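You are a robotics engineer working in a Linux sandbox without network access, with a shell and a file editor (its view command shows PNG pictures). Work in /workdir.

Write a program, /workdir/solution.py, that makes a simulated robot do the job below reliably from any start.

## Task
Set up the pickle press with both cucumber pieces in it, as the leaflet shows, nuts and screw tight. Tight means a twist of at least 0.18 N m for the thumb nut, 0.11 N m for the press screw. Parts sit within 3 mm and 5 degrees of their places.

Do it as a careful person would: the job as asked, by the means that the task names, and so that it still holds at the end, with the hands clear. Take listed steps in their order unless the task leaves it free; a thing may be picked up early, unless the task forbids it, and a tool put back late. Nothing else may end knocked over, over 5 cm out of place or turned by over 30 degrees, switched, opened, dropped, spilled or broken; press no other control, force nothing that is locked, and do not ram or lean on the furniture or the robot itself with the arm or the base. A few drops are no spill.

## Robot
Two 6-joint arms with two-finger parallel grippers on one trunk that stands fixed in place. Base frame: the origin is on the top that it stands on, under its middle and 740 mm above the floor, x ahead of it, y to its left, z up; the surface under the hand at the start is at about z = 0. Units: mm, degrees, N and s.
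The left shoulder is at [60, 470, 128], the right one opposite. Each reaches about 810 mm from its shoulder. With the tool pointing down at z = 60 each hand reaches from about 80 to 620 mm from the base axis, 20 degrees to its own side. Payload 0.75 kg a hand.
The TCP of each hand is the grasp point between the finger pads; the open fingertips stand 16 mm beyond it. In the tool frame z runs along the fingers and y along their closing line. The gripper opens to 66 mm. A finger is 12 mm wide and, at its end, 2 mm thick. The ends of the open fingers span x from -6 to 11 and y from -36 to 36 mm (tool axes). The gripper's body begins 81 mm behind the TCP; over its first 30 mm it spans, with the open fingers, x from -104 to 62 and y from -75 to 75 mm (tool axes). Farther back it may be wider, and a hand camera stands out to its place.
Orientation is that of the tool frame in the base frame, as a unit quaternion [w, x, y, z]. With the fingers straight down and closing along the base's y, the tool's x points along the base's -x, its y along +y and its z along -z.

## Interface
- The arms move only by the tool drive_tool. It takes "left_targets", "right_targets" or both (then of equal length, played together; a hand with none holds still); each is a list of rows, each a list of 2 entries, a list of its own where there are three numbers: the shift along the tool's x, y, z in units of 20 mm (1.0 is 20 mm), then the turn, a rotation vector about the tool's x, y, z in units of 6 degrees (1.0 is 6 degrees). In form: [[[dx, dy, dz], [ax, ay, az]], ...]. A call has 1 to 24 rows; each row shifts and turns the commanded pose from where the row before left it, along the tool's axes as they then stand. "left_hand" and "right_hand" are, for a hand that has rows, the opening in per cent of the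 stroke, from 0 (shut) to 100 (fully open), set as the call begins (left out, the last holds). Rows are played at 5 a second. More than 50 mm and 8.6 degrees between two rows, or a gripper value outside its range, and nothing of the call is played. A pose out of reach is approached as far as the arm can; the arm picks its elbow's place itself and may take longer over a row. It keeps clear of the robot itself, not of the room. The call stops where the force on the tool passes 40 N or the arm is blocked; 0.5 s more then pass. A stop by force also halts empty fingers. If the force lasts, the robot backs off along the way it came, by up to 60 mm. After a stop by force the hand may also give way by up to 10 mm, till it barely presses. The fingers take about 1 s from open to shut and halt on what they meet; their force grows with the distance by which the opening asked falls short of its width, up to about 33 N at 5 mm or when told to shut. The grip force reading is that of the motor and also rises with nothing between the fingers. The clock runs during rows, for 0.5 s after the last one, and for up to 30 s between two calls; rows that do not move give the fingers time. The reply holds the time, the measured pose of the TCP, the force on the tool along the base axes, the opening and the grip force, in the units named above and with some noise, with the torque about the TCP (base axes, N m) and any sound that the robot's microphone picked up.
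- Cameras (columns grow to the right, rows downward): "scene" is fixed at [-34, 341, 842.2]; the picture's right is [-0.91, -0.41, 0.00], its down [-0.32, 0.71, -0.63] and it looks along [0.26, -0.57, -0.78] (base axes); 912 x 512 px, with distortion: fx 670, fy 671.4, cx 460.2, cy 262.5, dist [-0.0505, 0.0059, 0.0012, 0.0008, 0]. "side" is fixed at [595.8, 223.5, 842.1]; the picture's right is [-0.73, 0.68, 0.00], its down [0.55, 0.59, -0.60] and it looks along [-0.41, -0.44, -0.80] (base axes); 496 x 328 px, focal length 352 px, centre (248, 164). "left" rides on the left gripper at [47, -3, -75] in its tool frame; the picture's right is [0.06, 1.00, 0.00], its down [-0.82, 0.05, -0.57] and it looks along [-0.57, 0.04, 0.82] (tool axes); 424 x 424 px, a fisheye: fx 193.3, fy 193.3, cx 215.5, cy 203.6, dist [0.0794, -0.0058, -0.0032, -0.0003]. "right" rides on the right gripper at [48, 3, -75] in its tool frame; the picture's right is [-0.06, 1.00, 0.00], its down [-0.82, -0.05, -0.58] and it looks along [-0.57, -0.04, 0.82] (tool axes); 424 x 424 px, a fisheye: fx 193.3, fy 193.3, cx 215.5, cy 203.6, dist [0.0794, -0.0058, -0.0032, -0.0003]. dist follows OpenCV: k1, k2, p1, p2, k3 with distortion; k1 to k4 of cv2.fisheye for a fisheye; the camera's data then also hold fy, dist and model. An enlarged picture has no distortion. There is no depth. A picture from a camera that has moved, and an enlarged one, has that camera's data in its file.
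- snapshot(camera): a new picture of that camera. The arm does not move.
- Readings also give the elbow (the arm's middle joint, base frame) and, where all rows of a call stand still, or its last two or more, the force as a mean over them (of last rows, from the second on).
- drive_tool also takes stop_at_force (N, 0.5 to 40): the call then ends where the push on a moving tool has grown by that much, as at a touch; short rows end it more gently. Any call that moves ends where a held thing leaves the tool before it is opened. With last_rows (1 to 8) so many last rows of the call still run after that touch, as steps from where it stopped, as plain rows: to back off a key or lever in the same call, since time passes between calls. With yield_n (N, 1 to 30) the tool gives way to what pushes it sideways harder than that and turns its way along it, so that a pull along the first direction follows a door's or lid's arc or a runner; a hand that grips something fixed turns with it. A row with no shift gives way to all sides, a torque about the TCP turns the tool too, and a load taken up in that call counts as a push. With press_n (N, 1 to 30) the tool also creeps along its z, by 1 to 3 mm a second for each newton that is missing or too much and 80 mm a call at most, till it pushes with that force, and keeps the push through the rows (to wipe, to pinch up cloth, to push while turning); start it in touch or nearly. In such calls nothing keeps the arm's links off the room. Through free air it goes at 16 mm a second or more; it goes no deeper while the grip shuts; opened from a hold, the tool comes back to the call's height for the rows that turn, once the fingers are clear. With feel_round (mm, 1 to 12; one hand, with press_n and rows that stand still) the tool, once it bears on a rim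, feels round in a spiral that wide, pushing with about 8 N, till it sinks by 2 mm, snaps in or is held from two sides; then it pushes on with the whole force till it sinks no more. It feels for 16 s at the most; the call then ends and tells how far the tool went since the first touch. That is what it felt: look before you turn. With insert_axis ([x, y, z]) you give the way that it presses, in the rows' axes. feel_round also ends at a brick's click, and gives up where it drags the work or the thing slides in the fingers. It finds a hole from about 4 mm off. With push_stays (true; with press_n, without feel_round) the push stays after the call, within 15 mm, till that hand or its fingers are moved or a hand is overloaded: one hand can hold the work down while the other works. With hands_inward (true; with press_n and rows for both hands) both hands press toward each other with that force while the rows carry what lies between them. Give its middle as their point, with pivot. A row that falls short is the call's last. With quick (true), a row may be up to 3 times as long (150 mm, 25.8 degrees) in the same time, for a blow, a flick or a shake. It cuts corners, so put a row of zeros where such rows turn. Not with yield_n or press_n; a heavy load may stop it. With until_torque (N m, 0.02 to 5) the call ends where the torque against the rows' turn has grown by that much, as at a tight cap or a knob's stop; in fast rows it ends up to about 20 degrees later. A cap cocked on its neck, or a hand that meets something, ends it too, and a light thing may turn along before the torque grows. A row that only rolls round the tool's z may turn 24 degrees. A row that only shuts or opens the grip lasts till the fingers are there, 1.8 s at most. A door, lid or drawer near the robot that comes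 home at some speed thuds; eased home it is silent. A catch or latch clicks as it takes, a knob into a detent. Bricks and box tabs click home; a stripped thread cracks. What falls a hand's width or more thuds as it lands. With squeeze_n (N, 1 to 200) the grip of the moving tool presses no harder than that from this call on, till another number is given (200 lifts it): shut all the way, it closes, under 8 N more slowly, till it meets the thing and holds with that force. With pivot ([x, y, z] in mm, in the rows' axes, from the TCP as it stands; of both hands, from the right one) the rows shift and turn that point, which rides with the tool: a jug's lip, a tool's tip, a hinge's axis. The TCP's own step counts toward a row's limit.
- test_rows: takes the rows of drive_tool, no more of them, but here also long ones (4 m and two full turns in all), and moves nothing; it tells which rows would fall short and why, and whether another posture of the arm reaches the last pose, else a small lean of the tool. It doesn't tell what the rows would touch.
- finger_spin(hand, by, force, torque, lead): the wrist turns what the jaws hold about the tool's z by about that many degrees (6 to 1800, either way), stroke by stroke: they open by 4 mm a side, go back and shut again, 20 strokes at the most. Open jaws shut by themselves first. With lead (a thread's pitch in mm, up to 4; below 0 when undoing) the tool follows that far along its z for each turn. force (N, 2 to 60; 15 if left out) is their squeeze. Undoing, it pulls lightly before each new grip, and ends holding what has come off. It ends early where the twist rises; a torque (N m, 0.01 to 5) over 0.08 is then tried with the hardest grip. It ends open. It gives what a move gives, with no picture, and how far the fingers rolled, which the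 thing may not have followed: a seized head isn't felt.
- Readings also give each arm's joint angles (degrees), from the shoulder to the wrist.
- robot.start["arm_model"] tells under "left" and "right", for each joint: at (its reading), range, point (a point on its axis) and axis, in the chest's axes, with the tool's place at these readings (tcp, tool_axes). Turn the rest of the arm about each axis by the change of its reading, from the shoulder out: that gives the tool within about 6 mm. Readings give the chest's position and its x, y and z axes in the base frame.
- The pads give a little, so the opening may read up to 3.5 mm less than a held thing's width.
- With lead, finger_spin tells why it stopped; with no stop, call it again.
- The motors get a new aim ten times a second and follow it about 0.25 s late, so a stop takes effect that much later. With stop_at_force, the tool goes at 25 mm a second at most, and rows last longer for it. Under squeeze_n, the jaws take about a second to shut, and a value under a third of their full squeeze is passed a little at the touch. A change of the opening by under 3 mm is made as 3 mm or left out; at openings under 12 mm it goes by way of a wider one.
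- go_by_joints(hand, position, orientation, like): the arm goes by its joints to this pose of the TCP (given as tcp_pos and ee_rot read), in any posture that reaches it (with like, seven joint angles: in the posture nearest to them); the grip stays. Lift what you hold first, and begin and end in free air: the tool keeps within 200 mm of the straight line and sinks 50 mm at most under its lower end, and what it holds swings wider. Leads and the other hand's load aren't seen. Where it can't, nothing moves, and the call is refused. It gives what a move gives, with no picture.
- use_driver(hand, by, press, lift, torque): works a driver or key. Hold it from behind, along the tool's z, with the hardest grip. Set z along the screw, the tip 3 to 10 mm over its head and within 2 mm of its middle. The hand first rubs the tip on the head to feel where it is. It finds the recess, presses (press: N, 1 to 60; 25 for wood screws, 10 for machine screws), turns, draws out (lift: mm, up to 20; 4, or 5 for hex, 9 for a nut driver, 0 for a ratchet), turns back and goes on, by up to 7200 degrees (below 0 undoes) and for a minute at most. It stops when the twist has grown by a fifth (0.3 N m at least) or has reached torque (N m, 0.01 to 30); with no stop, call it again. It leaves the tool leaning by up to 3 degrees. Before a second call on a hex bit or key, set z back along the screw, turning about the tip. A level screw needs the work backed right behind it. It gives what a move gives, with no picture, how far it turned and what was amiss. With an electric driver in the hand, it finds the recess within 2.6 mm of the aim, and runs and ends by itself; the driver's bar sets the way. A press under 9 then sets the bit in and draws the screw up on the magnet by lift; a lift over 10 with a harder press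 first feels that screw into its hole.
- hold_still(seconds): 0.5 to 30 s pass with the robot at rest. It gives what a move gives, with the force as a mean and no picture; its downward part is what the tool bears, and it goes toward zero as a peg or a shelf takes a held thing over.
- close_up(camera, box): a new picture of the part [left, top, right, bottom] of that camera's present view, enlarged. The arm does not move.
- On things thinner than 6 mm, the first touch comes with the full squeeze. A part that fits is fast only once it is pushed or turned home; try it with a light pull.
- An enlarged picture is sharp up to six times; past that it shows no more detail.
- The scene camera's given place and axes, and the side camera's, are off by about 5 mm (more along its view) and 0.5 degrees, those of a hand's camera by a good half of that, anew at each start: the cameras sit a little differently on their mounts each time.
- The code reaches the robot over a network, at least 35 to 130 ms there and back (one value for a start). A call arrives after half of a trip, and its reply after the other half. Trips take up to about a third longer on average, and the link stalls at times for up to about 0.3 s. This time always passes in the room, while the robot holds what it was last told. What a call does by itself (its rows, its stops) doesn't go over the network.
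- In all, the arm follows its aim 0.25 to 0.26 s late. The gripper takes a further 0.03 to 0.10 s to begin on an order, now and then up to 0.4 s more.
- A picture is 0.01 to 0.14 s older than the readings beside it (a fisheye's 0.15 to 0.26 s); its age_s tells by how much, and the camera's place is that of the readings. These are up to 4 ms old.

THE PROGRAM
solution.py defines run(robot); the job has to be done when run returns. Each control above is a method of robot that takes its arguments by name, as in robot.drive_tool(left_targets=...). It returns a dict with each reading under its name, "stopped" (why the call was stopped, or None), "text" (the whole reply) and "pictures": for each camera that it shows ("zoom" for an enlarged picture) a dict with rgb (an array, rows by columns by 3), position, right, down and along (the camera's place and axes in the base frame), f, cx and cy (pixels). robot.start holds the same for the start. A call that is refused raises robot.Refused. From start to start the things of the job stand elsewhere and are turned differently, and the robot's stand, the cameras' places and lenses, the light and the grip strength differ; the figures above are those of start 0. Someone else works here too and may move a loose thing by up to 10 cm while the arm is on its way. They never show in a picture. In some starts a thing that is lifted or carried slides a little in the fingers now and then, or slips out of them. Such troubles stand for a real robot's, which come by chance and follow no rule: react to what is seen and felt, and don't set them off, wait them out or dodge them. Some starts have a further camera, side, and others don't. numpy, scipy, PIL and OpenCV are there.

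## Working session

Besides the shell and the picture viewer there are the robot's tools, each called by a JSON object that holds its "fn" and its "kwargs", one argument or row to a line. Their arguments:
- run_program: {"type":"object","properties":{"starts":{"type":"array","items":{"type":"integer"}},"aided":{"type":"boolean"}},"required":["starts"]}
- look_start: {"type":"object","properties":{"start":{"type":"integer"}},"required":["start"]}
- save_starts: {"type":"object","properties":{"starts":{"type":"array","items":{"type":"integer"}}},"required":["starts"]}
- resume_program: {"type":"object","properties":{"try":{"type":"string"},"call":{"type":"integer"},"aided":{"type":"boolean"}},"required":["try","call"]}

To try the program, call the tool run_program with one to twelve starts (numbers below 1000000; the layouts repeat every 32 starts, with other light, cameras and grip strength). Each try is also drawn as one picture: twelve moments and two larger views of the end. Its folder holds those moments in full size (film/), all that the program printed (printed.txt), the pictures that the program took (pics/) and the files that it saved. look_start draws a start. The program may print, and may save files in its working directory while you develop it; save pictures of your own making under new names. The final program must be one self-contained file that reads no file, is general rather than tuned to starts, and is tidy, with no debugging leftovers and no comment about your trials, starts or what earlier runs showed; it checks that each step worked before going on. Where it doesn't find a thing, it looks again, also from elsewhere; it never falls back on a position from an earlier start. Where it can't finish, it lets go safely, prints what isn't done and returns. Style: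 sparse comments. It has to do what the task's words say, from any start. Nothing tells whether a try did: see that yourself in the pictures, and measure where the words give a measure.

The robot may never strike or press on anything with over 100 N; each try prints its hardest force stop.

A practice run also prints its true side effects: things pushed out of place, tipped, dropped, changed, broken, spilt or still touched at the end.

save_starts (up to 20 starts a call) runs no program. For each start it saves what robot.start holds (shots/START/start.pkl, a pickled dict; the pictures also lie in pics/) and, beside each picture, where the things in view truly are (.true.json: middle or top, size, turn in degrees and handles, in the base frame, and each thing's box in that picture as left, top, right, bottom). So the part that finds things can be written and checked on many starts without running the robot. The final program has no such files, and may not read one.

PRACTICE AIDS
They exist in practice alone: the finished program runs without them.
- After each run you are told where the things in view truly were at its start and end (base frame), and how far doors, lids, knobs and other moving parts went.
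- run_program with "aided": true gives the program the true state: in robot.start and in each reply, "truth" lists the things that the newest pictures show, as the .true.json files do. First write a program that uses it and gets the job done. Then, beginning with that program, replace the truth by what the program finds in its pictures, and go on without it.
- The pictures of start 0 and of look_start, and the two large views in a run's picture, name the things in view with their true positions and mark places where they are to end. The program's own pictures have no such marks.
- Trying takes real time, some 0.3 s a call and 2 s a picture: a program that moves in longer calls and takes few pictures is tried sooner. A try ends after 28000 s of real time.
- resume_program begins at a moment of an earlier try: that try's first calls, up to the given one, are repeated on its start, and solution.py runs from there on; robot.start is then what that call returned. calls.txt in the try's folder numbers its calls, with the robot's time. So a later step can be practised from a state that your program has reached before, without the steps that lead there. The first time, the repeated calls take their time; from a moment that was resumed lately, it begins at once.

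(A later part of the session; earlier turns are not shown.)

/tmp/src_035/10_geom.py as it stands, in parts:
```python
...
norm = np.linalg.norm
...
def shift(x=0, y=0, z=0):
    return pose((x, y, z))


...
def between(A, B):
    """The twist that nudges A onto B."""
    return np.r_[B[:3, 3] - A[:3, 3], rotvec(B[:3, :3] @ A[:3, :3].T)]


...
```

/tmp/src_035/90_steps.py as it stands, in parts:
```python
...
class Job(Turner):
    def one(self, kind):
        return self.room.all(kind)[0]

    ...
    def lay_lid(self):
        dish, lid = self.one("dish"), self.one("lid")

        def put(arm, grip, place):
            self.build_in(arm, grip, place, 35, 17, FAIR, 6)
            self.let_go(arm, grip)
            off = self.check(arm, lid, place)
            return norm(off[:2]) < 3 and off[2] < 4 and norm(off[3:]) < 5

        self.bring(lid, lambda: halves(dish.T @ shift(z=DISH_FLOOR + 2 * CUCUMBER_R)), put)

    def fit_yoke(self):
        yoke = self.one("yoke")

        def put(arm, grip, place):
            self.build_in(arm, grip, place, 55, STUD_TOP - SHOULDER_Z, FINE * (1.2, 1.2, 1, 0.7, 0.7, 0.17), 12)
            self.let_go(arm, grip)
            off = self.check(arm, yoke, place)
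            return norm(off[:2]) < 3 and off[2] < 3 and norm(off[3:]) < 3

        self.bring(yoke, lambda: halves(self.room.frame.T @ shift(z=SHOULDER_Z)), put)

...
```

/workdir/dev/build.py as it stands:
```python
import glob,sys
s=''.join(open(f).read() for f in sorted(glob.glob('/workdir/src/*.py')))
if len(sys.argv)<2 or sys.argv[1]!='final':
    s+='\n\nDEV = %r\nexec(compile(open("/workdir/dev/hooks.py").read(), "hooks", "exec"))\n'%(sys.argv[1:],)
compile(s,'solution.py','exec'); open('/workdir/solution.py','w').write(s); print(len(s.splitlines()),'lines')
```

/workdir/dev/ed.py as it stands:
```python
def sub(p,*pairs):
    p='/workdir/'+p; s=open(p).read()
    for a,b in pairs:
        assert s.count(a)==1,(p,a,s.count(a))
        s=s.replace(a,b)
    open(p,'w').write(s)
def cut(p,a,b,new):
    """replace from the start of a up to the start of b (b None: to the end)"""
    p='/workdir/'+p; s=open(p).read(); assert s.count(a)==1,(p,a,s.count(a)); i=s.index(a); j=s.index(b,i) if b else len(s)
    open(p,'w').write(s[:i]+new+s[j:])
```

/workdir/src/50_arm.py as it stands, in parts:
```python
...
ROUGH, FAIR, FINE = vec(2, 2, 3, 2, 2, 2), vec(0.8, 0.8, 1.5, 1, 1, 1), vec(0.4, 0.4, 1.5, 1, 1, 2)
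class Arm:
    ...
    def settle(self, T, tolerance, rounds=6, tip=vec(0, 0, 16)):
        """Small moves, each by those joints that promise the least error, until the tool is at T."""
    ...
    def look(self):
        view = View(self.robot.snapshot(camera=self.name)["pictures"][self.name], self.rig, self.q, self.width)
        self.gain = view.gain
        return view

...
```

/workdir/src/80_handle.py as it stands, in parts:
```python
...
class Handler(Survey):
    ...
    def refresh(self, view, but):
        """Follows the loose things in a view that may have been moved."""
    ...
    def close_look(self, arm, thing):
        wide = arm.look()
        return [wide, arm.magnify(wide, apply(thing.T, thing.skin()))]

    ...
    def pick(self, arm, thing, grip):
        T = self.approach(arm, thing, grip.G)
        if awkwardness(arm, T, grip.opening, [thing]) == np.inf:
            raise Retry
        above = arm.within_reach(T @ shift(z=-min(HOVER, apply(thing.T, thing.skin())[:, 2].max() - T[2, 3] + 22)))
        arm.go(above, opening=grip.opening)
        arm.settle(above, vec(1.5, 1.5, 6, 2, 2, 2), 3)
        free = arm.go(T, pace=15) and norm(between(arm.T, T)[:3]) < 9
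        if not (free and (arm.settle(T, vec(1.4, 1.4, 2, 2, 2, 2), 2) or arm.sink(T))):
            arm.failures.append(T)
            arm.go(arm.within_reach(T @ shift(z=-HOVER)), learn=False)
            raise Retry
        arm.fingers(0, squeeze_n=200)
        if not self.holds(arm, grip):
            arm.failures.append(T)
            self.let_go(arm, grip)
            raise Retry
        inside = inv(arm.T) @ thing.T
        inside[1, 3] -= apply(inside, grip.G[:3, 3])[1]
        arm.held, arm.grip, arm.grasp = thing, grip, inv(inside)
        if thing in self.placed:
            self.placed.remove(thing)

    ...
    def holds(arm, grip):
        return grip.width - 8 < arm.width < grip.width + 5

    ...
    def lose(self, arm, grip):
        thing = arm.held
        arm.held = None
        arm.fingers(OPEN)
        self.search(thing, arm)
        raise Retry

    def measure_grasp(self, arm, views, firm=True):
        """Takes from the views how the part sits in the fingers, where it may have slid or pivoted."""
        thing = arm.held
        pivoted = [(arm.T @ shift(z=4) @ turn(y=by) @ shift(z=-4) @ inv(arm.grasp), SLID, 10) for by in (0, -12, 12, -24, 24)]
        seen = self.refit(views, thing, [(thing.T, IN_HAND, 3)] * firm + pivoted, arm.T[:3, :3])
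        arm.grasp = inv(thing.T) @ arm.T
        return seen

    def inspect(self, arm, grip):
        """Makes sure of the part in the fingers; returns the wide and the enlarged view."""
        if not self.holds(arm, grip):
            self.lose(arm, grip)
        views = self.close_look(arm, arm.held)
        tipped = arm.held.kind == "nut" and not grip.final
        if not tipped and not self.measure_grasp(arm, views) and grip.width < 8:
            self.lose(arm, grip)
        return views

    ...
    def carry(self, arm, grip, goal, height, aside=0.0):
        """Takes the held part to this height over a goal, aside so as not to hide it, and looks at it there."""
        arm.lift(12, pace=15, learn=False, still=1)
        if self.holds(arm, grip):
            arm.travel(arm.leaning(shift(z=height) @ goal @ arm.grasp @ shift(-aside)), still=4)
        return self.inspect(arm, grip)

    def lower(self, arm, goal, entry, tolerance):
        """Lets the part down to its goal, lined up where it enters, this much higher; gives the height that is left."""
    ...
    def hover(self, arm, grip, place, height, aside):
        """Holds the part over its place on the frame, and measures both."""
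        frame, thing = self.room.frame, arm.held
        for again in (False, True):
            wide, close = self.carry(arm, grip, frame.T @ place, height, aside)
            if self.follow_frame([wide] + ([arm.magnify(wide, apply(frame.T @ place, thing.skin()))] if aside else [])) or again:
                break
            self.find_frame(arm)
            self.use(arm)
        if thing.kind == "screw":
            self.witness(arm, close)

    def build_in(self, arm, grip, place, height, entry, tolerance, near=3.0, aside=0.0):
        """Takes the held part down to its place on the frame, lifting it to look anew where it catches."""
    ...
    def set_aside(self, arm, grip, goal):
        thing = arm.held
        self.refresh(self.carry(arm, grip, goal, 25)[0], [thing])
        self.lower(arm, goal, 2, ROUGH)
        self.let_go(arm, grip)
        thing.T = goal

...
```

View /tmp/a.png

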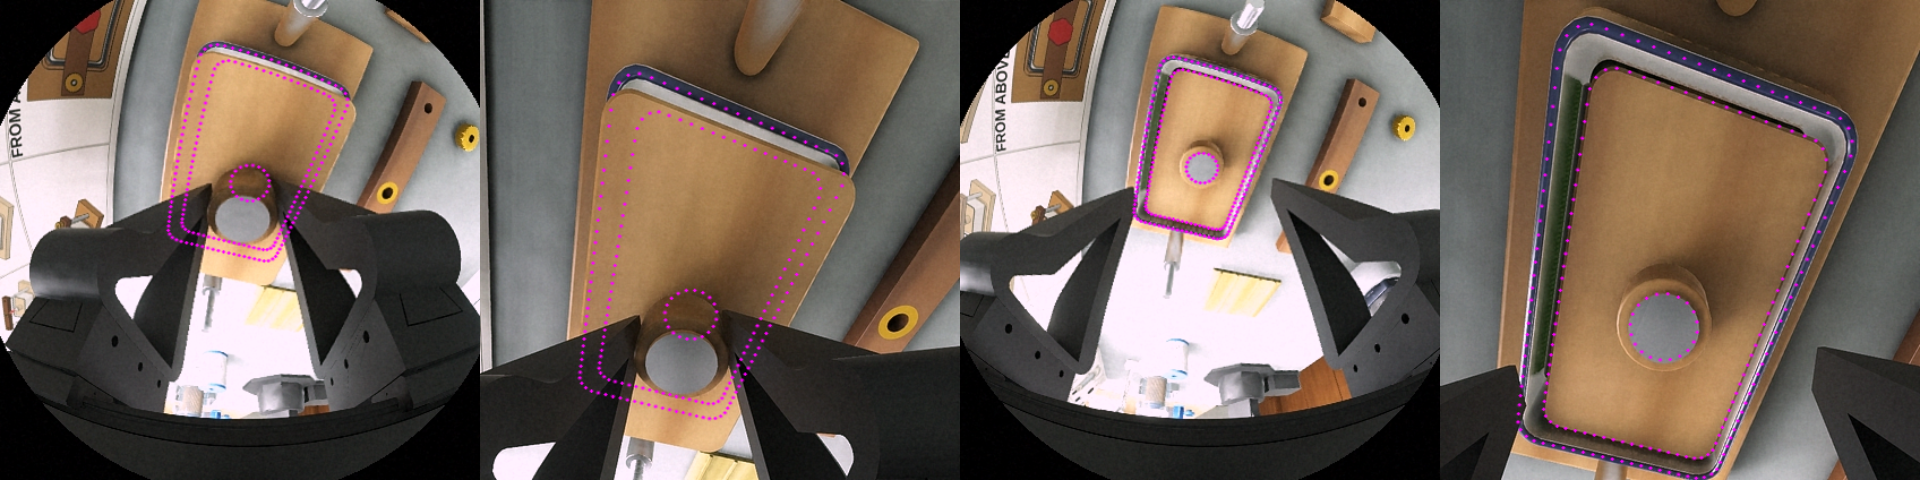

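```bash
cd /workdir && for r in $(ls runs | grep -E '^039_'); do echo "$r $(grep -E 'FIND_FRAME|== checkpoint' runs/$r/log.txt | sed -E 's/.*checkpoint ([a-z_]+) .*/\1/; s/.*FIND_FRAME #([0-9]+).*/FF\1/' | tr '\n' ' ')"; done; grep -B6 FIND_FRAME runs/039_start9[0-9]/log.txt | grep -E "refit.*(frame|yoke)|FIND" | cut -c1-170 | head -40
```

```text
039_start88 survey FF65 seat_dish load_cucumbers lay_lid fit_yoke tighten_nuts tighten_screw 
039_start89 survey seat_dish load_cucumbers lay_lid fit_yoke FF245 tighten_nuts FF366 tighten_screw 
039_start90 survey seat_dish load_cucumbers lay_lid fit_yoke FF372 tighten_nuts tighten_screw 
039_start91 survey seat_dish load_cucumbers lay_lid fit_yoke tighten_nuts tighten_screw 
039_start92 survey seat_dish load_cucumbers lay_lid fit_yoke tighten_nuts FF434 FF456 tighten_screw 
039_start93 survey seat_dish load_cucumbers lay_lid fit_yoke FF252 tighten_nuts tighten_screw 
039_start94 survey seat_dish load_cucumbers lay_lid fit_yoke tighten_nuts tighten_screw 
039_start95 survey seat_dish FF125 load_cucumbers lay_lid fit_yoke tighten_nuts FF377 FF398 tighten_screw 
039_start96 survey seat_dish load_cucumbers FF135 lay_lid fit_yoke tighten_nuts tighten_screw 
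039_start97 survey seat_dish FF99 load_cucumbers lay_lid fit_yoke FF396 tighten_nuts FF423 tighten_screw 
039_start98 survey 
039_start99 survey seat_dish load_cucumbers lay_lid fit_yoke tighten_nuts FF378 tighten_screw 
runs/039_start90/log.txt-[ 601.4]   refit #370 False frame [ 378.57 -122.36    3.42] h90.7 t0.1 s0.83/104 TRUE [383.0, -124.0, 62.0] -85.0 0
runs/039_start90/log.txt-[ 604.2]   refit #372 True frame [ 383.16 -122.86    1.09] h95.0 t0.2 s0.97/178 TRUE [383.0, -124.0, 62.0] -85.0 0
runs/039_start90/log.txt:[ 604.2]   FIND_FRAME #372 frame [ 383.16 -122.86    1.09] h95.0 t0.2 s0.97/178 TRUE [383.0, -124.0, 62.0] -85.0 0
runs/039_start92/log.txt-[ 780.7]   refit #431 False frame [348.82 -69.72   0.53] h91.0 t0.2 s0.99/160 TRUE [347.0, -67.0, 62.0] -89.0 0
runs/039_start92/log.txt-[ 780.7]   refit #431 False yoke [349.02 -68.57  92.58] h91.1 t0.2 s0.76/238 TRUE [348.0, -66.0, 100.0] -89.0 0
runs/039_start92/log.txt-[ 790.6]   refit #434 True frame [348.19 -69.22   0.22] h90.9 t0.3 s0.82/154 TRUE [347.0, -67.0, 62.0] -89.0 0
runs/039_start92/log.txt:[ 790.6]   FIND_FRAME #434 frame [348.19 -69.22   0.22] h90.9 t0.3 s0.82/154 TRUE [347.0, -67.0, 62.0] -89.0 0
runs/039_start92/log.txt-[ 825.2]   refit #454 True frame [349.32 -69.09  -1.4 ] h90.3 t0.2 s0.62/32 TRUE [348.0, -68.0, 62.0] -88.0 0
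runs/039_start92/log.txt-[ 825.2]   refit #454 True yoke [350.67 -68.03  89.53] h90.8 t0.3 s0.46/51 TRUE [349.0, -67.0, 100.0] -88.0 0
runs/039_start92/log.txt-[ 830.2]   refit #456 True frame [349.2  -69.69  -0.57] h91.5 t0.2 s0.99/186 TRUE [348.0, -68.0, 62.0] -88.0 0
runs/039_start92/log.txt:[ 830.2]   FIND_FRAME #456 frame [349.2  -69.69  -0.57] h91.5 t0.2 s0.99/186 TRUE [348.0, -68.0, 62.0] -88.0 0
runs/039_start93/log.txt-[ 421.4]   refit #250 True frame [ 369.72 -122.93    0.39] h91.3 t0.3 s0.52/70 TRUE [381.0, -120.0, 62.0] -85.0 0
runs/039_start93/log.txt-[ 424.4]   refit #252 True frame [ 373.48 -123.22    0.19] h94.1 t0.4 s0.90/177 TRUE [381.0, -120.0, 62.0] -85.0 0
runs/039_start93/log.txt:[ 424.4]   FIND_FRAME #252 frame [ 373.48 -123.22    0.19] h94.1 t0.4 s0.90/177 TRUE [381.0, -120.0, 62.0] -85.0 0
runs/039_start95/log.txt-[ 231.8]   refit #123 True frame [ 400.95 -109.28    1.52] h90.5 t0.4 s0.56/81 TRUE [395.0, -120.0, 62.0] -90.0 0
runs/039_start95/log.txt-[ 235.8]   refit #125 True frame [ 400.61 -114.86    1.11] h90.6 t0.6 s0.94/224 TRUE [395.0, -120.0, 62.0] -90.0 0
runs/039_start95/log.txt:[ 235.8]   FIND_FRAME #125 frame [ 400.61 -114.86    1.11] h90.6 t0.6 s0.94/224 TRUE [395.0, -120.0, 62.0] -90.0 0
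runs/039_start95/log.txt-[ 625.7]   refit #374 True frame [ 392.26 -115.     -0.03] h90.8 t0.8 s0.59/23 TRUE [386.0, -120.0, 62.0] -89.0 0
runs/039_start95/log.txt-[ 625.7]   refit #374 True yoke [ 392.4  -115.37   91.09] h91.1 t0.8 s0.65/81 TRUE [386.0, -121.0, 100.0] -89.0 0
runs/039_start95/log.txt-[ 634.8]   refit #377 True frame [ 392.15 -115.35   -0.61] h91.9 t0.6 s0.97/144 TRUE [386.0, -120.0, 62.0] -89.0 0
runs/039_start95/log.txt:[ 634.8]   FIND_FRAME #377 frame [ 392.15 -115.35   -0.61] h91.9 t0.6 s0.97/144 TRUE [386.0, -120.0, 62.0] -89.0 0
runs/039_start95/log.txt-[ 666.2]   refit #396 True frame [ 391.72 -115.39   -0.9 ] h92.0 t0.5 s0.66/45 TRUE [386.0, -120.0, 62.0] -89.0 0
runs/039_start95/log.txt-[ 666.2]   refit #396 True yoke [ 393.68 -114.73   90.25] h91.1 t0.7 s0.64/79 TRUE [386.0, -121.0, 100.0] -89.0 0
runs/039_start95/log.txt-[ 670.7]   refit #398 True frame [ 391.34 -115.09    0.31] h91.9 t0.6 s0.97/186 TRUE [386.0, -120.0, 62.0] -89.0 0
runs/039_start95/log.txt:[ 670.7]   FIND_FRAME #398 frame [ 391.34 -115.09    0.31] h91.9 t0.6 s0.97/186 TRUE [386.0, -120.0, 62.0] -89.0 0
runs/039_start96/log.txt-[ 242.8]   refit #133 True frame [ 393.88 -171.01    0.03] h89.5 t0.3 s0.66/127 TRUE [395.0, -170.0, 62.0] -90.0 0
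runs/039_start96/log.txt-[ 246.1]   refit #135 True frame [ 393.67 -170.98    0.08] h89.8 t0.2 s0.98/233 TRUE [395.0, -170.0, 62.0] -90.0 0
runs/039_start96/log.txt:[ 246.1]   FIND_FRAME #135 frame [ 393.67 -170.98    0.08] h89.8 t0.2 s0.98/233 TRUE [395.0, -170.0, 62.0] -90.0 0
runs/039_start97/log.txt-[ 177.2]   refit #87 True frame [290.29 -73.84  -0.28] h89.2 t0.2 s1.00/34 TRUE [295.0, -70.0, 62.0] -90.0 0
runs/039_start97/log.txt-[ 190.8]   refit #97 True frame [290.17 -73.22  -0.23] h89.1 t0.2 s0.62/48 TRUE [295.0, -70.0, 62.0] -90.0 0
runs/039_start97/log.txt-[ 194.5]   refit #99 True frame [290.35 -73.44   0.39] h89.5 t0.2 s0.91/220 TRUE [295.0, -70.0, 62.0] -90.0 0
runs/039_start97/log.txt:[ 194.5]   FIND_FRAME #99 frame [290.35 -73.44   0.39] h89.5 t0.2 s0.91/220 TRUE [295.0, -70.0, 62.0] -90.0 0
runs/039_start97/log.txt-[ 667.6]   refit #394 True frame [283.8  -71.48   0.27] h89.0 t0.1 s0.59/96 TRUE [292.0, -68.0, 62.0] -93.0 0
runs/039_start97/log.txt-[ 670.6]   refit #396 True frame [287.38 -71.7   -0.05] h86.9 t0.1 s0.99/184 TRUE [292.0, -68.0, 62.0] -93.0 0
runs/039_start97/log.txt:[ 670.6]   FIND_FRAME #396 frame [287.38 -71.7   -0.05] h86.9 t0.1 s0.99/184 TRUE [292.0, -68.0, 62.0] -93.0 0
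runs/039_start97/log.txt-[ 713.5]   refit #421 True frame [287.05 -70.68  -0.45] h86.8 t0.2 s0.64/36 TRUE [292.0, -68.0, 62.0] -92.0 0
runs/039_start97/log.txt-[ 713.5]   refit #421 True yoke [288.06 -71.36  91.36] h86.5 t0.0 s0.58/67 TRUE [293.0, -68.0, 100.0] 87.0 0
runs/039_start97/log.txt-[ 718.2]   refit #423 True frame [287.32 -71.8   -0.54] h86.9 t0.1 s0.99/186 TRUE [292.0, -68.0, 62.0] -92.0 0
runs/039_start97/log.txt:[ 718.2]   FIND_FRAME #423 frame [287.32 -71.8   -0.54] h86.9 t0.1 s0.99/186 TRUE [292.0, -68.0, 62.0] -92.0 0
runs/039_start99/log.txt-[ 659.9]   refit #375 False frame [340.6  -73.41   3.48] h89.4 t0.4 s0.99/161 TRUE [343.0, -71.0, 62.0] -90.0 0
```

```bash
cd /workdir && rm -rf /tmp/src_039 && cp -r src /tmp/src_039 && PYTHONPATH=dev python3 - <<'E'
from ed import *
sub('src/80_handle.py',
('''        if not self.holds(arm, grip):
            self.lose(arm, grip)
        views = self.close_look(arm, arm.held)
        tipped = arm.held.kind == "nut" and not grip.final
        if not tipped and not self.measure_grasp(arm, views) and grip.width < 8:
''','''        views = self.close_look(arm, arm.held)
        if not self.measure_grasp(arm, views) and grip.width < 8:
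'''),
('''over a goal, aside so as not to hide it, and looks at it there."""''','''over a goal, aside so as not to hide it."""'''),
('''        return self.inspect(arm, grip)

''','''        if not self.holds(arm, grip):
            self.lose(arm, grip)

'''),
('''            wide, close = self.carry(arm, grip, frame.T @ place, height, aside)
''','''            self.carry(arm, grip, frame.T @ place, height, aside)
            wide, close = self.inspect(arm, grip)
'''),
('''        self.refresh(self.carry(arm, grip, goal, 25)[0], [thing])
''','''        self.carry(arm, grip, goal, 25)
        self.refresh(arm.look(), [thing])
'''))
sub('src/90_steps.py',
('''        dish, lid = self.one("dish"), self.one("lid")
''','''        dish, lid = self.one("dish"), self.one("lid")
        self.guide = dish
'''),
('''            self.build_in(arm, grip, place, 35, 17, FAIR, 6)
''','''            self.build_in(arm, grip, place, 35, 17, FAIR, 6, 25)
            self.lower(arm, self.room.frame.T @ place, 0, FINE)
'''),
('norm(off[:2]) < 3 and off[2] < 4 and','norm(off[:2]) < 2.2 and off[2] < 4 and'),
('''        yoke = self.one("yoke")

''','''        yoke, self.guide = self.one("yoke"), None

'''))
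E
python3 dev/build.py survey $(for s in 035_start81 035_start86 035_start87 039_start91; do echo $s load_cucumbers; done); grep -h "== checkpoint load_cuc" runs/035_start8{1,6,7}/log.txt runs/039_start91/log.txt
```

```text
1892 lines
[ 237.9] == checkpoint load_cucumbers call 125
[ 233.0] == checkpoint load_cucumbers call 130
[ 256.0] == checkpoint load_cucumbers call 135
[ 226.2] == checkpoint load_cucumbers call 119
```

{"fn": "resume_program", "kwargs": {
  "try": "035_start87",
  "call": 135,
  "aided": true
}}

```text
start 87: the program ran to its end; ended at 311 s after 34 calls; force stops 0; side effects: none; picture: runs/040_start87/film.png
truly, at the start (base frame, mm): enamel dish middle [471.0, 177.0, 25.0], turned -86.0 degrees; cucumber piece middle [176.0, -42.0, 15.0], turned 143.0 degrees; cucumber piece middle [406.0, 170.0, 15.0], turned -80.0 degrees; drop lid middle [479.0, -443.0, 15.0], turned 155.0 degrees; yoke bar middle [272.0, -141.0, 8.0], turned -88.0 degrees; thumb nut middle [129.0, -353.0, 8.0], turned -141.0 degrees; thumb nut middle [147.0, -116.0, 8.0], turned 163.0 degrees; press screw middle [387.0, -306.0, 21.0], turned 171.0 degrees; bamboo board middle [321.0, 137.0, 5.0], turned -82.0 degrees; press frame middle [395.0, -120.0, 62.0], turned -90.0 degrees; new cartridge middle [335.0, 300.0, 38.0], turned 90.0 degrees; screw stand middle [300.0, -298.0, 11.0], turned -90.0 degrees; leaflet middle [614.0, -120.0, 133.0], turned -90.0 degrees; lock knob middle [355.0, 470.0, 159.0], turned -90.0 degrees; sealing collar middle [355.0, 470.0, 116.0], turned -90.0 degrees; filter housing middle [355.0, 470.0, 87.0], turned 90.0 degrees
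truly, at the end (base frame, mm): enamel dish middle [396.0, -119.0, 47.0], turned -90.0 degrees; cucumber piece middle [420.0, -116.0, 41.0], turned 90.0 degrees; cucumber piece middle [373.0, -117.0, 41.0], turned -90.0 degrees; drop lid middle [396.0, -119.0, 71.0], turned -90.0 degrees; yoke bar middle [272.0, -141.0, 8.0], turned -88.0 degrees; thumb nut middle [129.0, -353.0, 8.0], turned -141.0 degrees; thumb nut middle [147.0, -116.0, 8.0], turned 163.0 degrees; press screw middle [387.0, -306.0, 21.0], turned 171.0 degrees; lock knob middle [355.0, 470.0, 159.0], turned -90.0 degrees; sealing collar middle [355.0, 470.0, 116.0], turned -90.0 degrees; filter housing middle [355.0, 470.0, 87.0], turned 90.0 degrees; stained cartridge middle [355.0, 470.0, 70.0], turned 90.0 degrees; new cartridge middle [335.0, 300.0, 38.0], turned 90.0 degrees; screw stand middle [300.0, -298.0, 11.0], turned -90.0 degrees; bamboo board middle [321.0, 137.0, 5.0], turned -82.0 degrees; leaflet middle [614.0, 500.0, 133.0], turned -90.0 degrees
```

{"fn": "resume_program", "kwargs": {
  "try": "039_start91",
  "call": 119,
  "aided": true
}}

```text
start 91: the program ran to its end; ended at 275 s after 30 calls; force stops 0; side effects: none; picture: runs/041_start91/film.png
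truly, at the start (base frame, mm): enamel dish middle [356.0, 135.0, 25.0], turned 78.0 degrees; cucumber piece middle [193.0, 54.0, 21.0], turned 92.0 degrees; cucumber piece middle [139.0, 109.0, 15.0], turned 75.0 degrees; drop lid middle [417.0, -415.0, 15.0], turned 131.0 degrees; yoke bar middle [202.0, -126.0, 8.0], turned -87.0 degrees; thumb nut middle [105.0, -328.0, 8.0], turned 104.0 degrees; thumb nut middle [133.0, -222.0, 8.0], turned 110.0 degrees; press screw middle [120.0, -3.0, 21.0], turned -19.0 degrees; bamboo board middle [225.0, 95.0, 5.0], turned -90.0 degrees; new cartridge middle [285.0, 300.0, 38.0], turned 90.0 degrees; screw stand middle [250.0, -298.0, 11.0], turned -90.0 degrees; press frame middle [345.0, -120.0, 62.0], turned -90.0 degrees; leaflet middle [560.0, -99.0, 133.0], turned -93.0 degrees; lock knob middle [305.0, 470.0, 159.0], turned -90.0 degrees; sealing collar middle [305.0, 470.0, 116.0], turned -90.0 degrees; filter housing middle [305.0, 470.0, 87.0], turned 90.0 degrees
truly, at the end (base frame, mm): enamel dish middle [345.0, -119.0, 47.0], turned 90.0 degrees; cucumber piece middle [321.0, -120.0, 41.0], turned 90.0 degrees; cucumber piece middle [370.0, -122.0, 41.0], turned 90.0 degrees; drop lid middle [346.0, -117.0, 71.0], turned -90.0 degrees; yoke bar middle [202.0, -126.0, 8.0], turned -87.0 degrees; thumb nut middle [105.0, -328.0, 8.0], turned 104.0 degrees; thumb nut middle [133.0, -222.0, 8.0], turned 110.0 degrees; press screw middle [120.0, -3.0, 21.0], turned -19.0 degrees; lock knob middle [305.0, 470.0, 159.0], turned -90.0 degrees; sealing collar middle [305.0, 470.0, 116.0], turned -90.0 degrees; filter housing middle [305.0, 470.0, 87.0], turned 90.0 degrees; stained cartridge middle [305.0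, 470.0, 70.0], turned 90.0 degrees; new cartridge middle [285.0, 300.0, 38.0], turned 90.0 degrees; screw stand middle [250.0, -298.0, 11.0], turned -90.0 degrees; leaflet middle [564.0, 500.0, 133.0], turned -90.0 degrees; press frame middle [345.0, -120.0, 62.0], turned -90.0 degrees
```

```bash
cd /workdir && cut -c1-170 runs/040_start87/log.txt; cut -c1-170 runs/041_start91/log.txt
```

```text
[   0.0] resumed ['survey', '035_start87', 'load_cucumbers']
[ 256.0] PLAN lid [ 485.87 -440.02    0.62] right final=True cost 3.4 lean 0 G [ 0.35  1.97 28.  ] goal [ 397.92 -118.2    54.  ] tilt 0>0
[ 268.0]   refit #139 True lid [ 486.59 -438.99    0.72] h155.1 t0.2 s1.00/204 TRUE [479.0, -443.0, 15.0] 155.0 0
[ 272.1]   picked #142 w 28.5 off [ 0.84  0.03  0.4  -0.04  0.11  0.19]
[ 282.0]   refit #147 True lid [ 420.53 -121.8    88.37] h-89.5 t0.2 s0.84/139 TRUE [419.0, -126.0, 103.0] -90.0 0
[ 282.0]   inspect #147 w 28.5 off [ 1.18  0.35  0.56 -0.13  0.04 -0.  ] lid [ 420.53 -121.8    88.37] h-89.5 t0.2 s0.84/139 TRUE [419.0, -126.0, 103.0] -90.0 0
[ 282.0]   refit #148 True frame [ 397.27 -116.66    0.3 ] h90.6 t0.3 s0.87/218 TRUE [395.0, -120.0, 62.0] -90.0 0
[ 282.0]   refit #148 True dish [ 398.14 -115.47   22.58] h90.6 t0.2 s1.00/92 TRUE [396.0, -119.0, 47.0] -90.0 0
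[ 288.7]   settle [-0.83 -0.01 -2.14] -> [-0.61  0.24 -0.4   0.39 -0.36 -0.03] 3 True
[ 290.2]   sink True [ 0.46 -0.2  -1.26] F [-1.9 -1.4  0.8]
[ 291.8]   sink True [ 0.66  0.75 -0.45] F [5.2 5.5 1.1]
[ 291.8]   lower #154 [-0.66 -0.75 -0.55 -0.15 -0.04 -0.01] F [5.2 5.5 1.1]
[ 300.0]   settle [0.46 0.89 2.76] -> [ 0.05 -0.07 -1.09 -0.5   0.5   0.04] 6 True
[ 302.0]   sink True [ 0.4  -0.24 -2.26] F [-4.1 -1.4 -0.3]
[ 302.0]   lower #162 [-0.4   0.24  0.76  0.22 -0.18 -0.09] F [-4.1 -1.4 -0.3]
[ 306.3]   refit #167 True frame [ 397.17 -116.63    0.17] h90.5 t0.4 s0.97/146 TRUE [395.0, -120.0, 62.0] -90.0 0
[ 306.3]   refit #167 True dish [ 397.11 -115.9    23.18] h90.6 t0.4 s0.93/85 TRUE [396.0, -119.0, 47.0] -90.0 0
[ 306.3]   refit #167 True lid [ 397.87 -115.73   56.09] h-89.6 t0.4 s1.00/222 TRUE [396.0, -119.0, 71.0] -90.0 0
[ 306.3]   check #167 [ 0.95  0.06 -1.09  0.16 -0.06 -0.21]
[ 307.4] == checkpoint lay_lid call 168
[ 311.1] wall 54
[   0.0] resumed ['survey', '039_start91', 'load_cucumbers']
[ 226.2] PLAN lid [ 423.8  -408.56    0.26] right final=True cost 4.1 lean 0 G [-1.88 -0.68 28.  ] goal [ 347.5  -112.88   57.51] tilt 0>0
[ 234.8]   refit #123 True lid [ 421.09 -406.89    1.71] h131.8 t0.1 s0.98/218 TRUE [417.0, -415.0, 15.0] 131.0 0
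[ 239.1]   picked #126 w 28.5 off [-1.75  0.11 -1.54 -0.22 -0.24  0.07]
[ 249.0]   refit #131 True lid [339.56 -88.02  94.18] h-89.1 t0.4 s0.92/153 TRUE [336.0, -94.0, 108.0] -90.0 1
[ 249.0]   inspect #131 w 28.5 off [-1.56 -0.35 -2.14 -0.07 -0.2  -0.09] lid [339.56 -88.02  94.18] h-89.1 t0.4 s0.92/153 TRUE [336.0, -94.0, 108.0] -90.0 1
[ 249.0]   refit #132 True frame [ 348.57 -113.62    1.23] h90.9 t0.1 s0.94/134 TRUE [345.0, -120.0, 62.0] -90.0 0
[ 249.0]   refit #132 True dish [ 349.06 -112.84   23.19] h91.0 t0.3 s1.00/108 TRUE [345.0, -119.0, 47.0] 90.0 0
[ 256.6]   settle [ 1.63  1.09 -0.05] -> [-0.39  0.37  0.25  0.2  -0.13 -0.06] 4 True
[ 258.0]   sink True [-0.07  0.66 -2.74] F [-3.3 -3.4 -0.3]
[ 259.6]   sink True [ 0.58  0.84 -1.79] F [0.5 0.1 1.4]
[ 259.6]   lower #139 [-0.58 -0.84  0.79 -0.2   0.16  0.29] F [0.5 0.1 1.4]
[ 262.2]   settle [ 0.8  -0.36  0.27] -> [ 0.04 -0.19 -0.08  0.05  0.26 -0.01] 1 True
[ 264.2]   sink True [-1.36 -1.01 -2.86] F [-3.6 -3.7 -2.1]
[ 264.2]   lower #142 [ 1.36  1.01  1.36 -0.22 -0.2  -0.01] F [-3.6 -3.7 -2.1]
[ 268.5]   refit #147 True frame [ 348.34 -113.73    0.38] h90.7 t0.2 s0.91/196 TRUE [345.0, -120.0, 62.0] -90.0 0
[ 268.5]   refit #147 True dish [ 348.54 -112.8    22.63] h90.9 t0.1 s1.00/102 TRUE [345.0, -119.0, 47.0] 90.0 0
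[ 268.5]   refit #147 True lid [ 349.46 -111.51   56.25] h-89.1 t0.3 s0.97/221 TRUE [346.0, -117.0, 71.0] -90.0 0
[ 268.5]   check #147 [ 0.98  1.33 -0.39  0.18 -0.03 -0.03]
[ 269.8] == checkpoint lay_lid call 148
[ 274.7] wall 44
```

```bash
cd /workdir && PYTHONPATH=dev python3 - <<'E'
from ed import *
sub('src/90_steps.py',
('''            self.lower(arm, self.room.frame.T @ place, 0, FINE)
''','''            arm.settle(shift(*between(lid.T, self.room.frame.T @ place)[:2]) @ arm.T, FINE)
'''))
E
python3 dev/build.py final
```

```text
1888 lines
```

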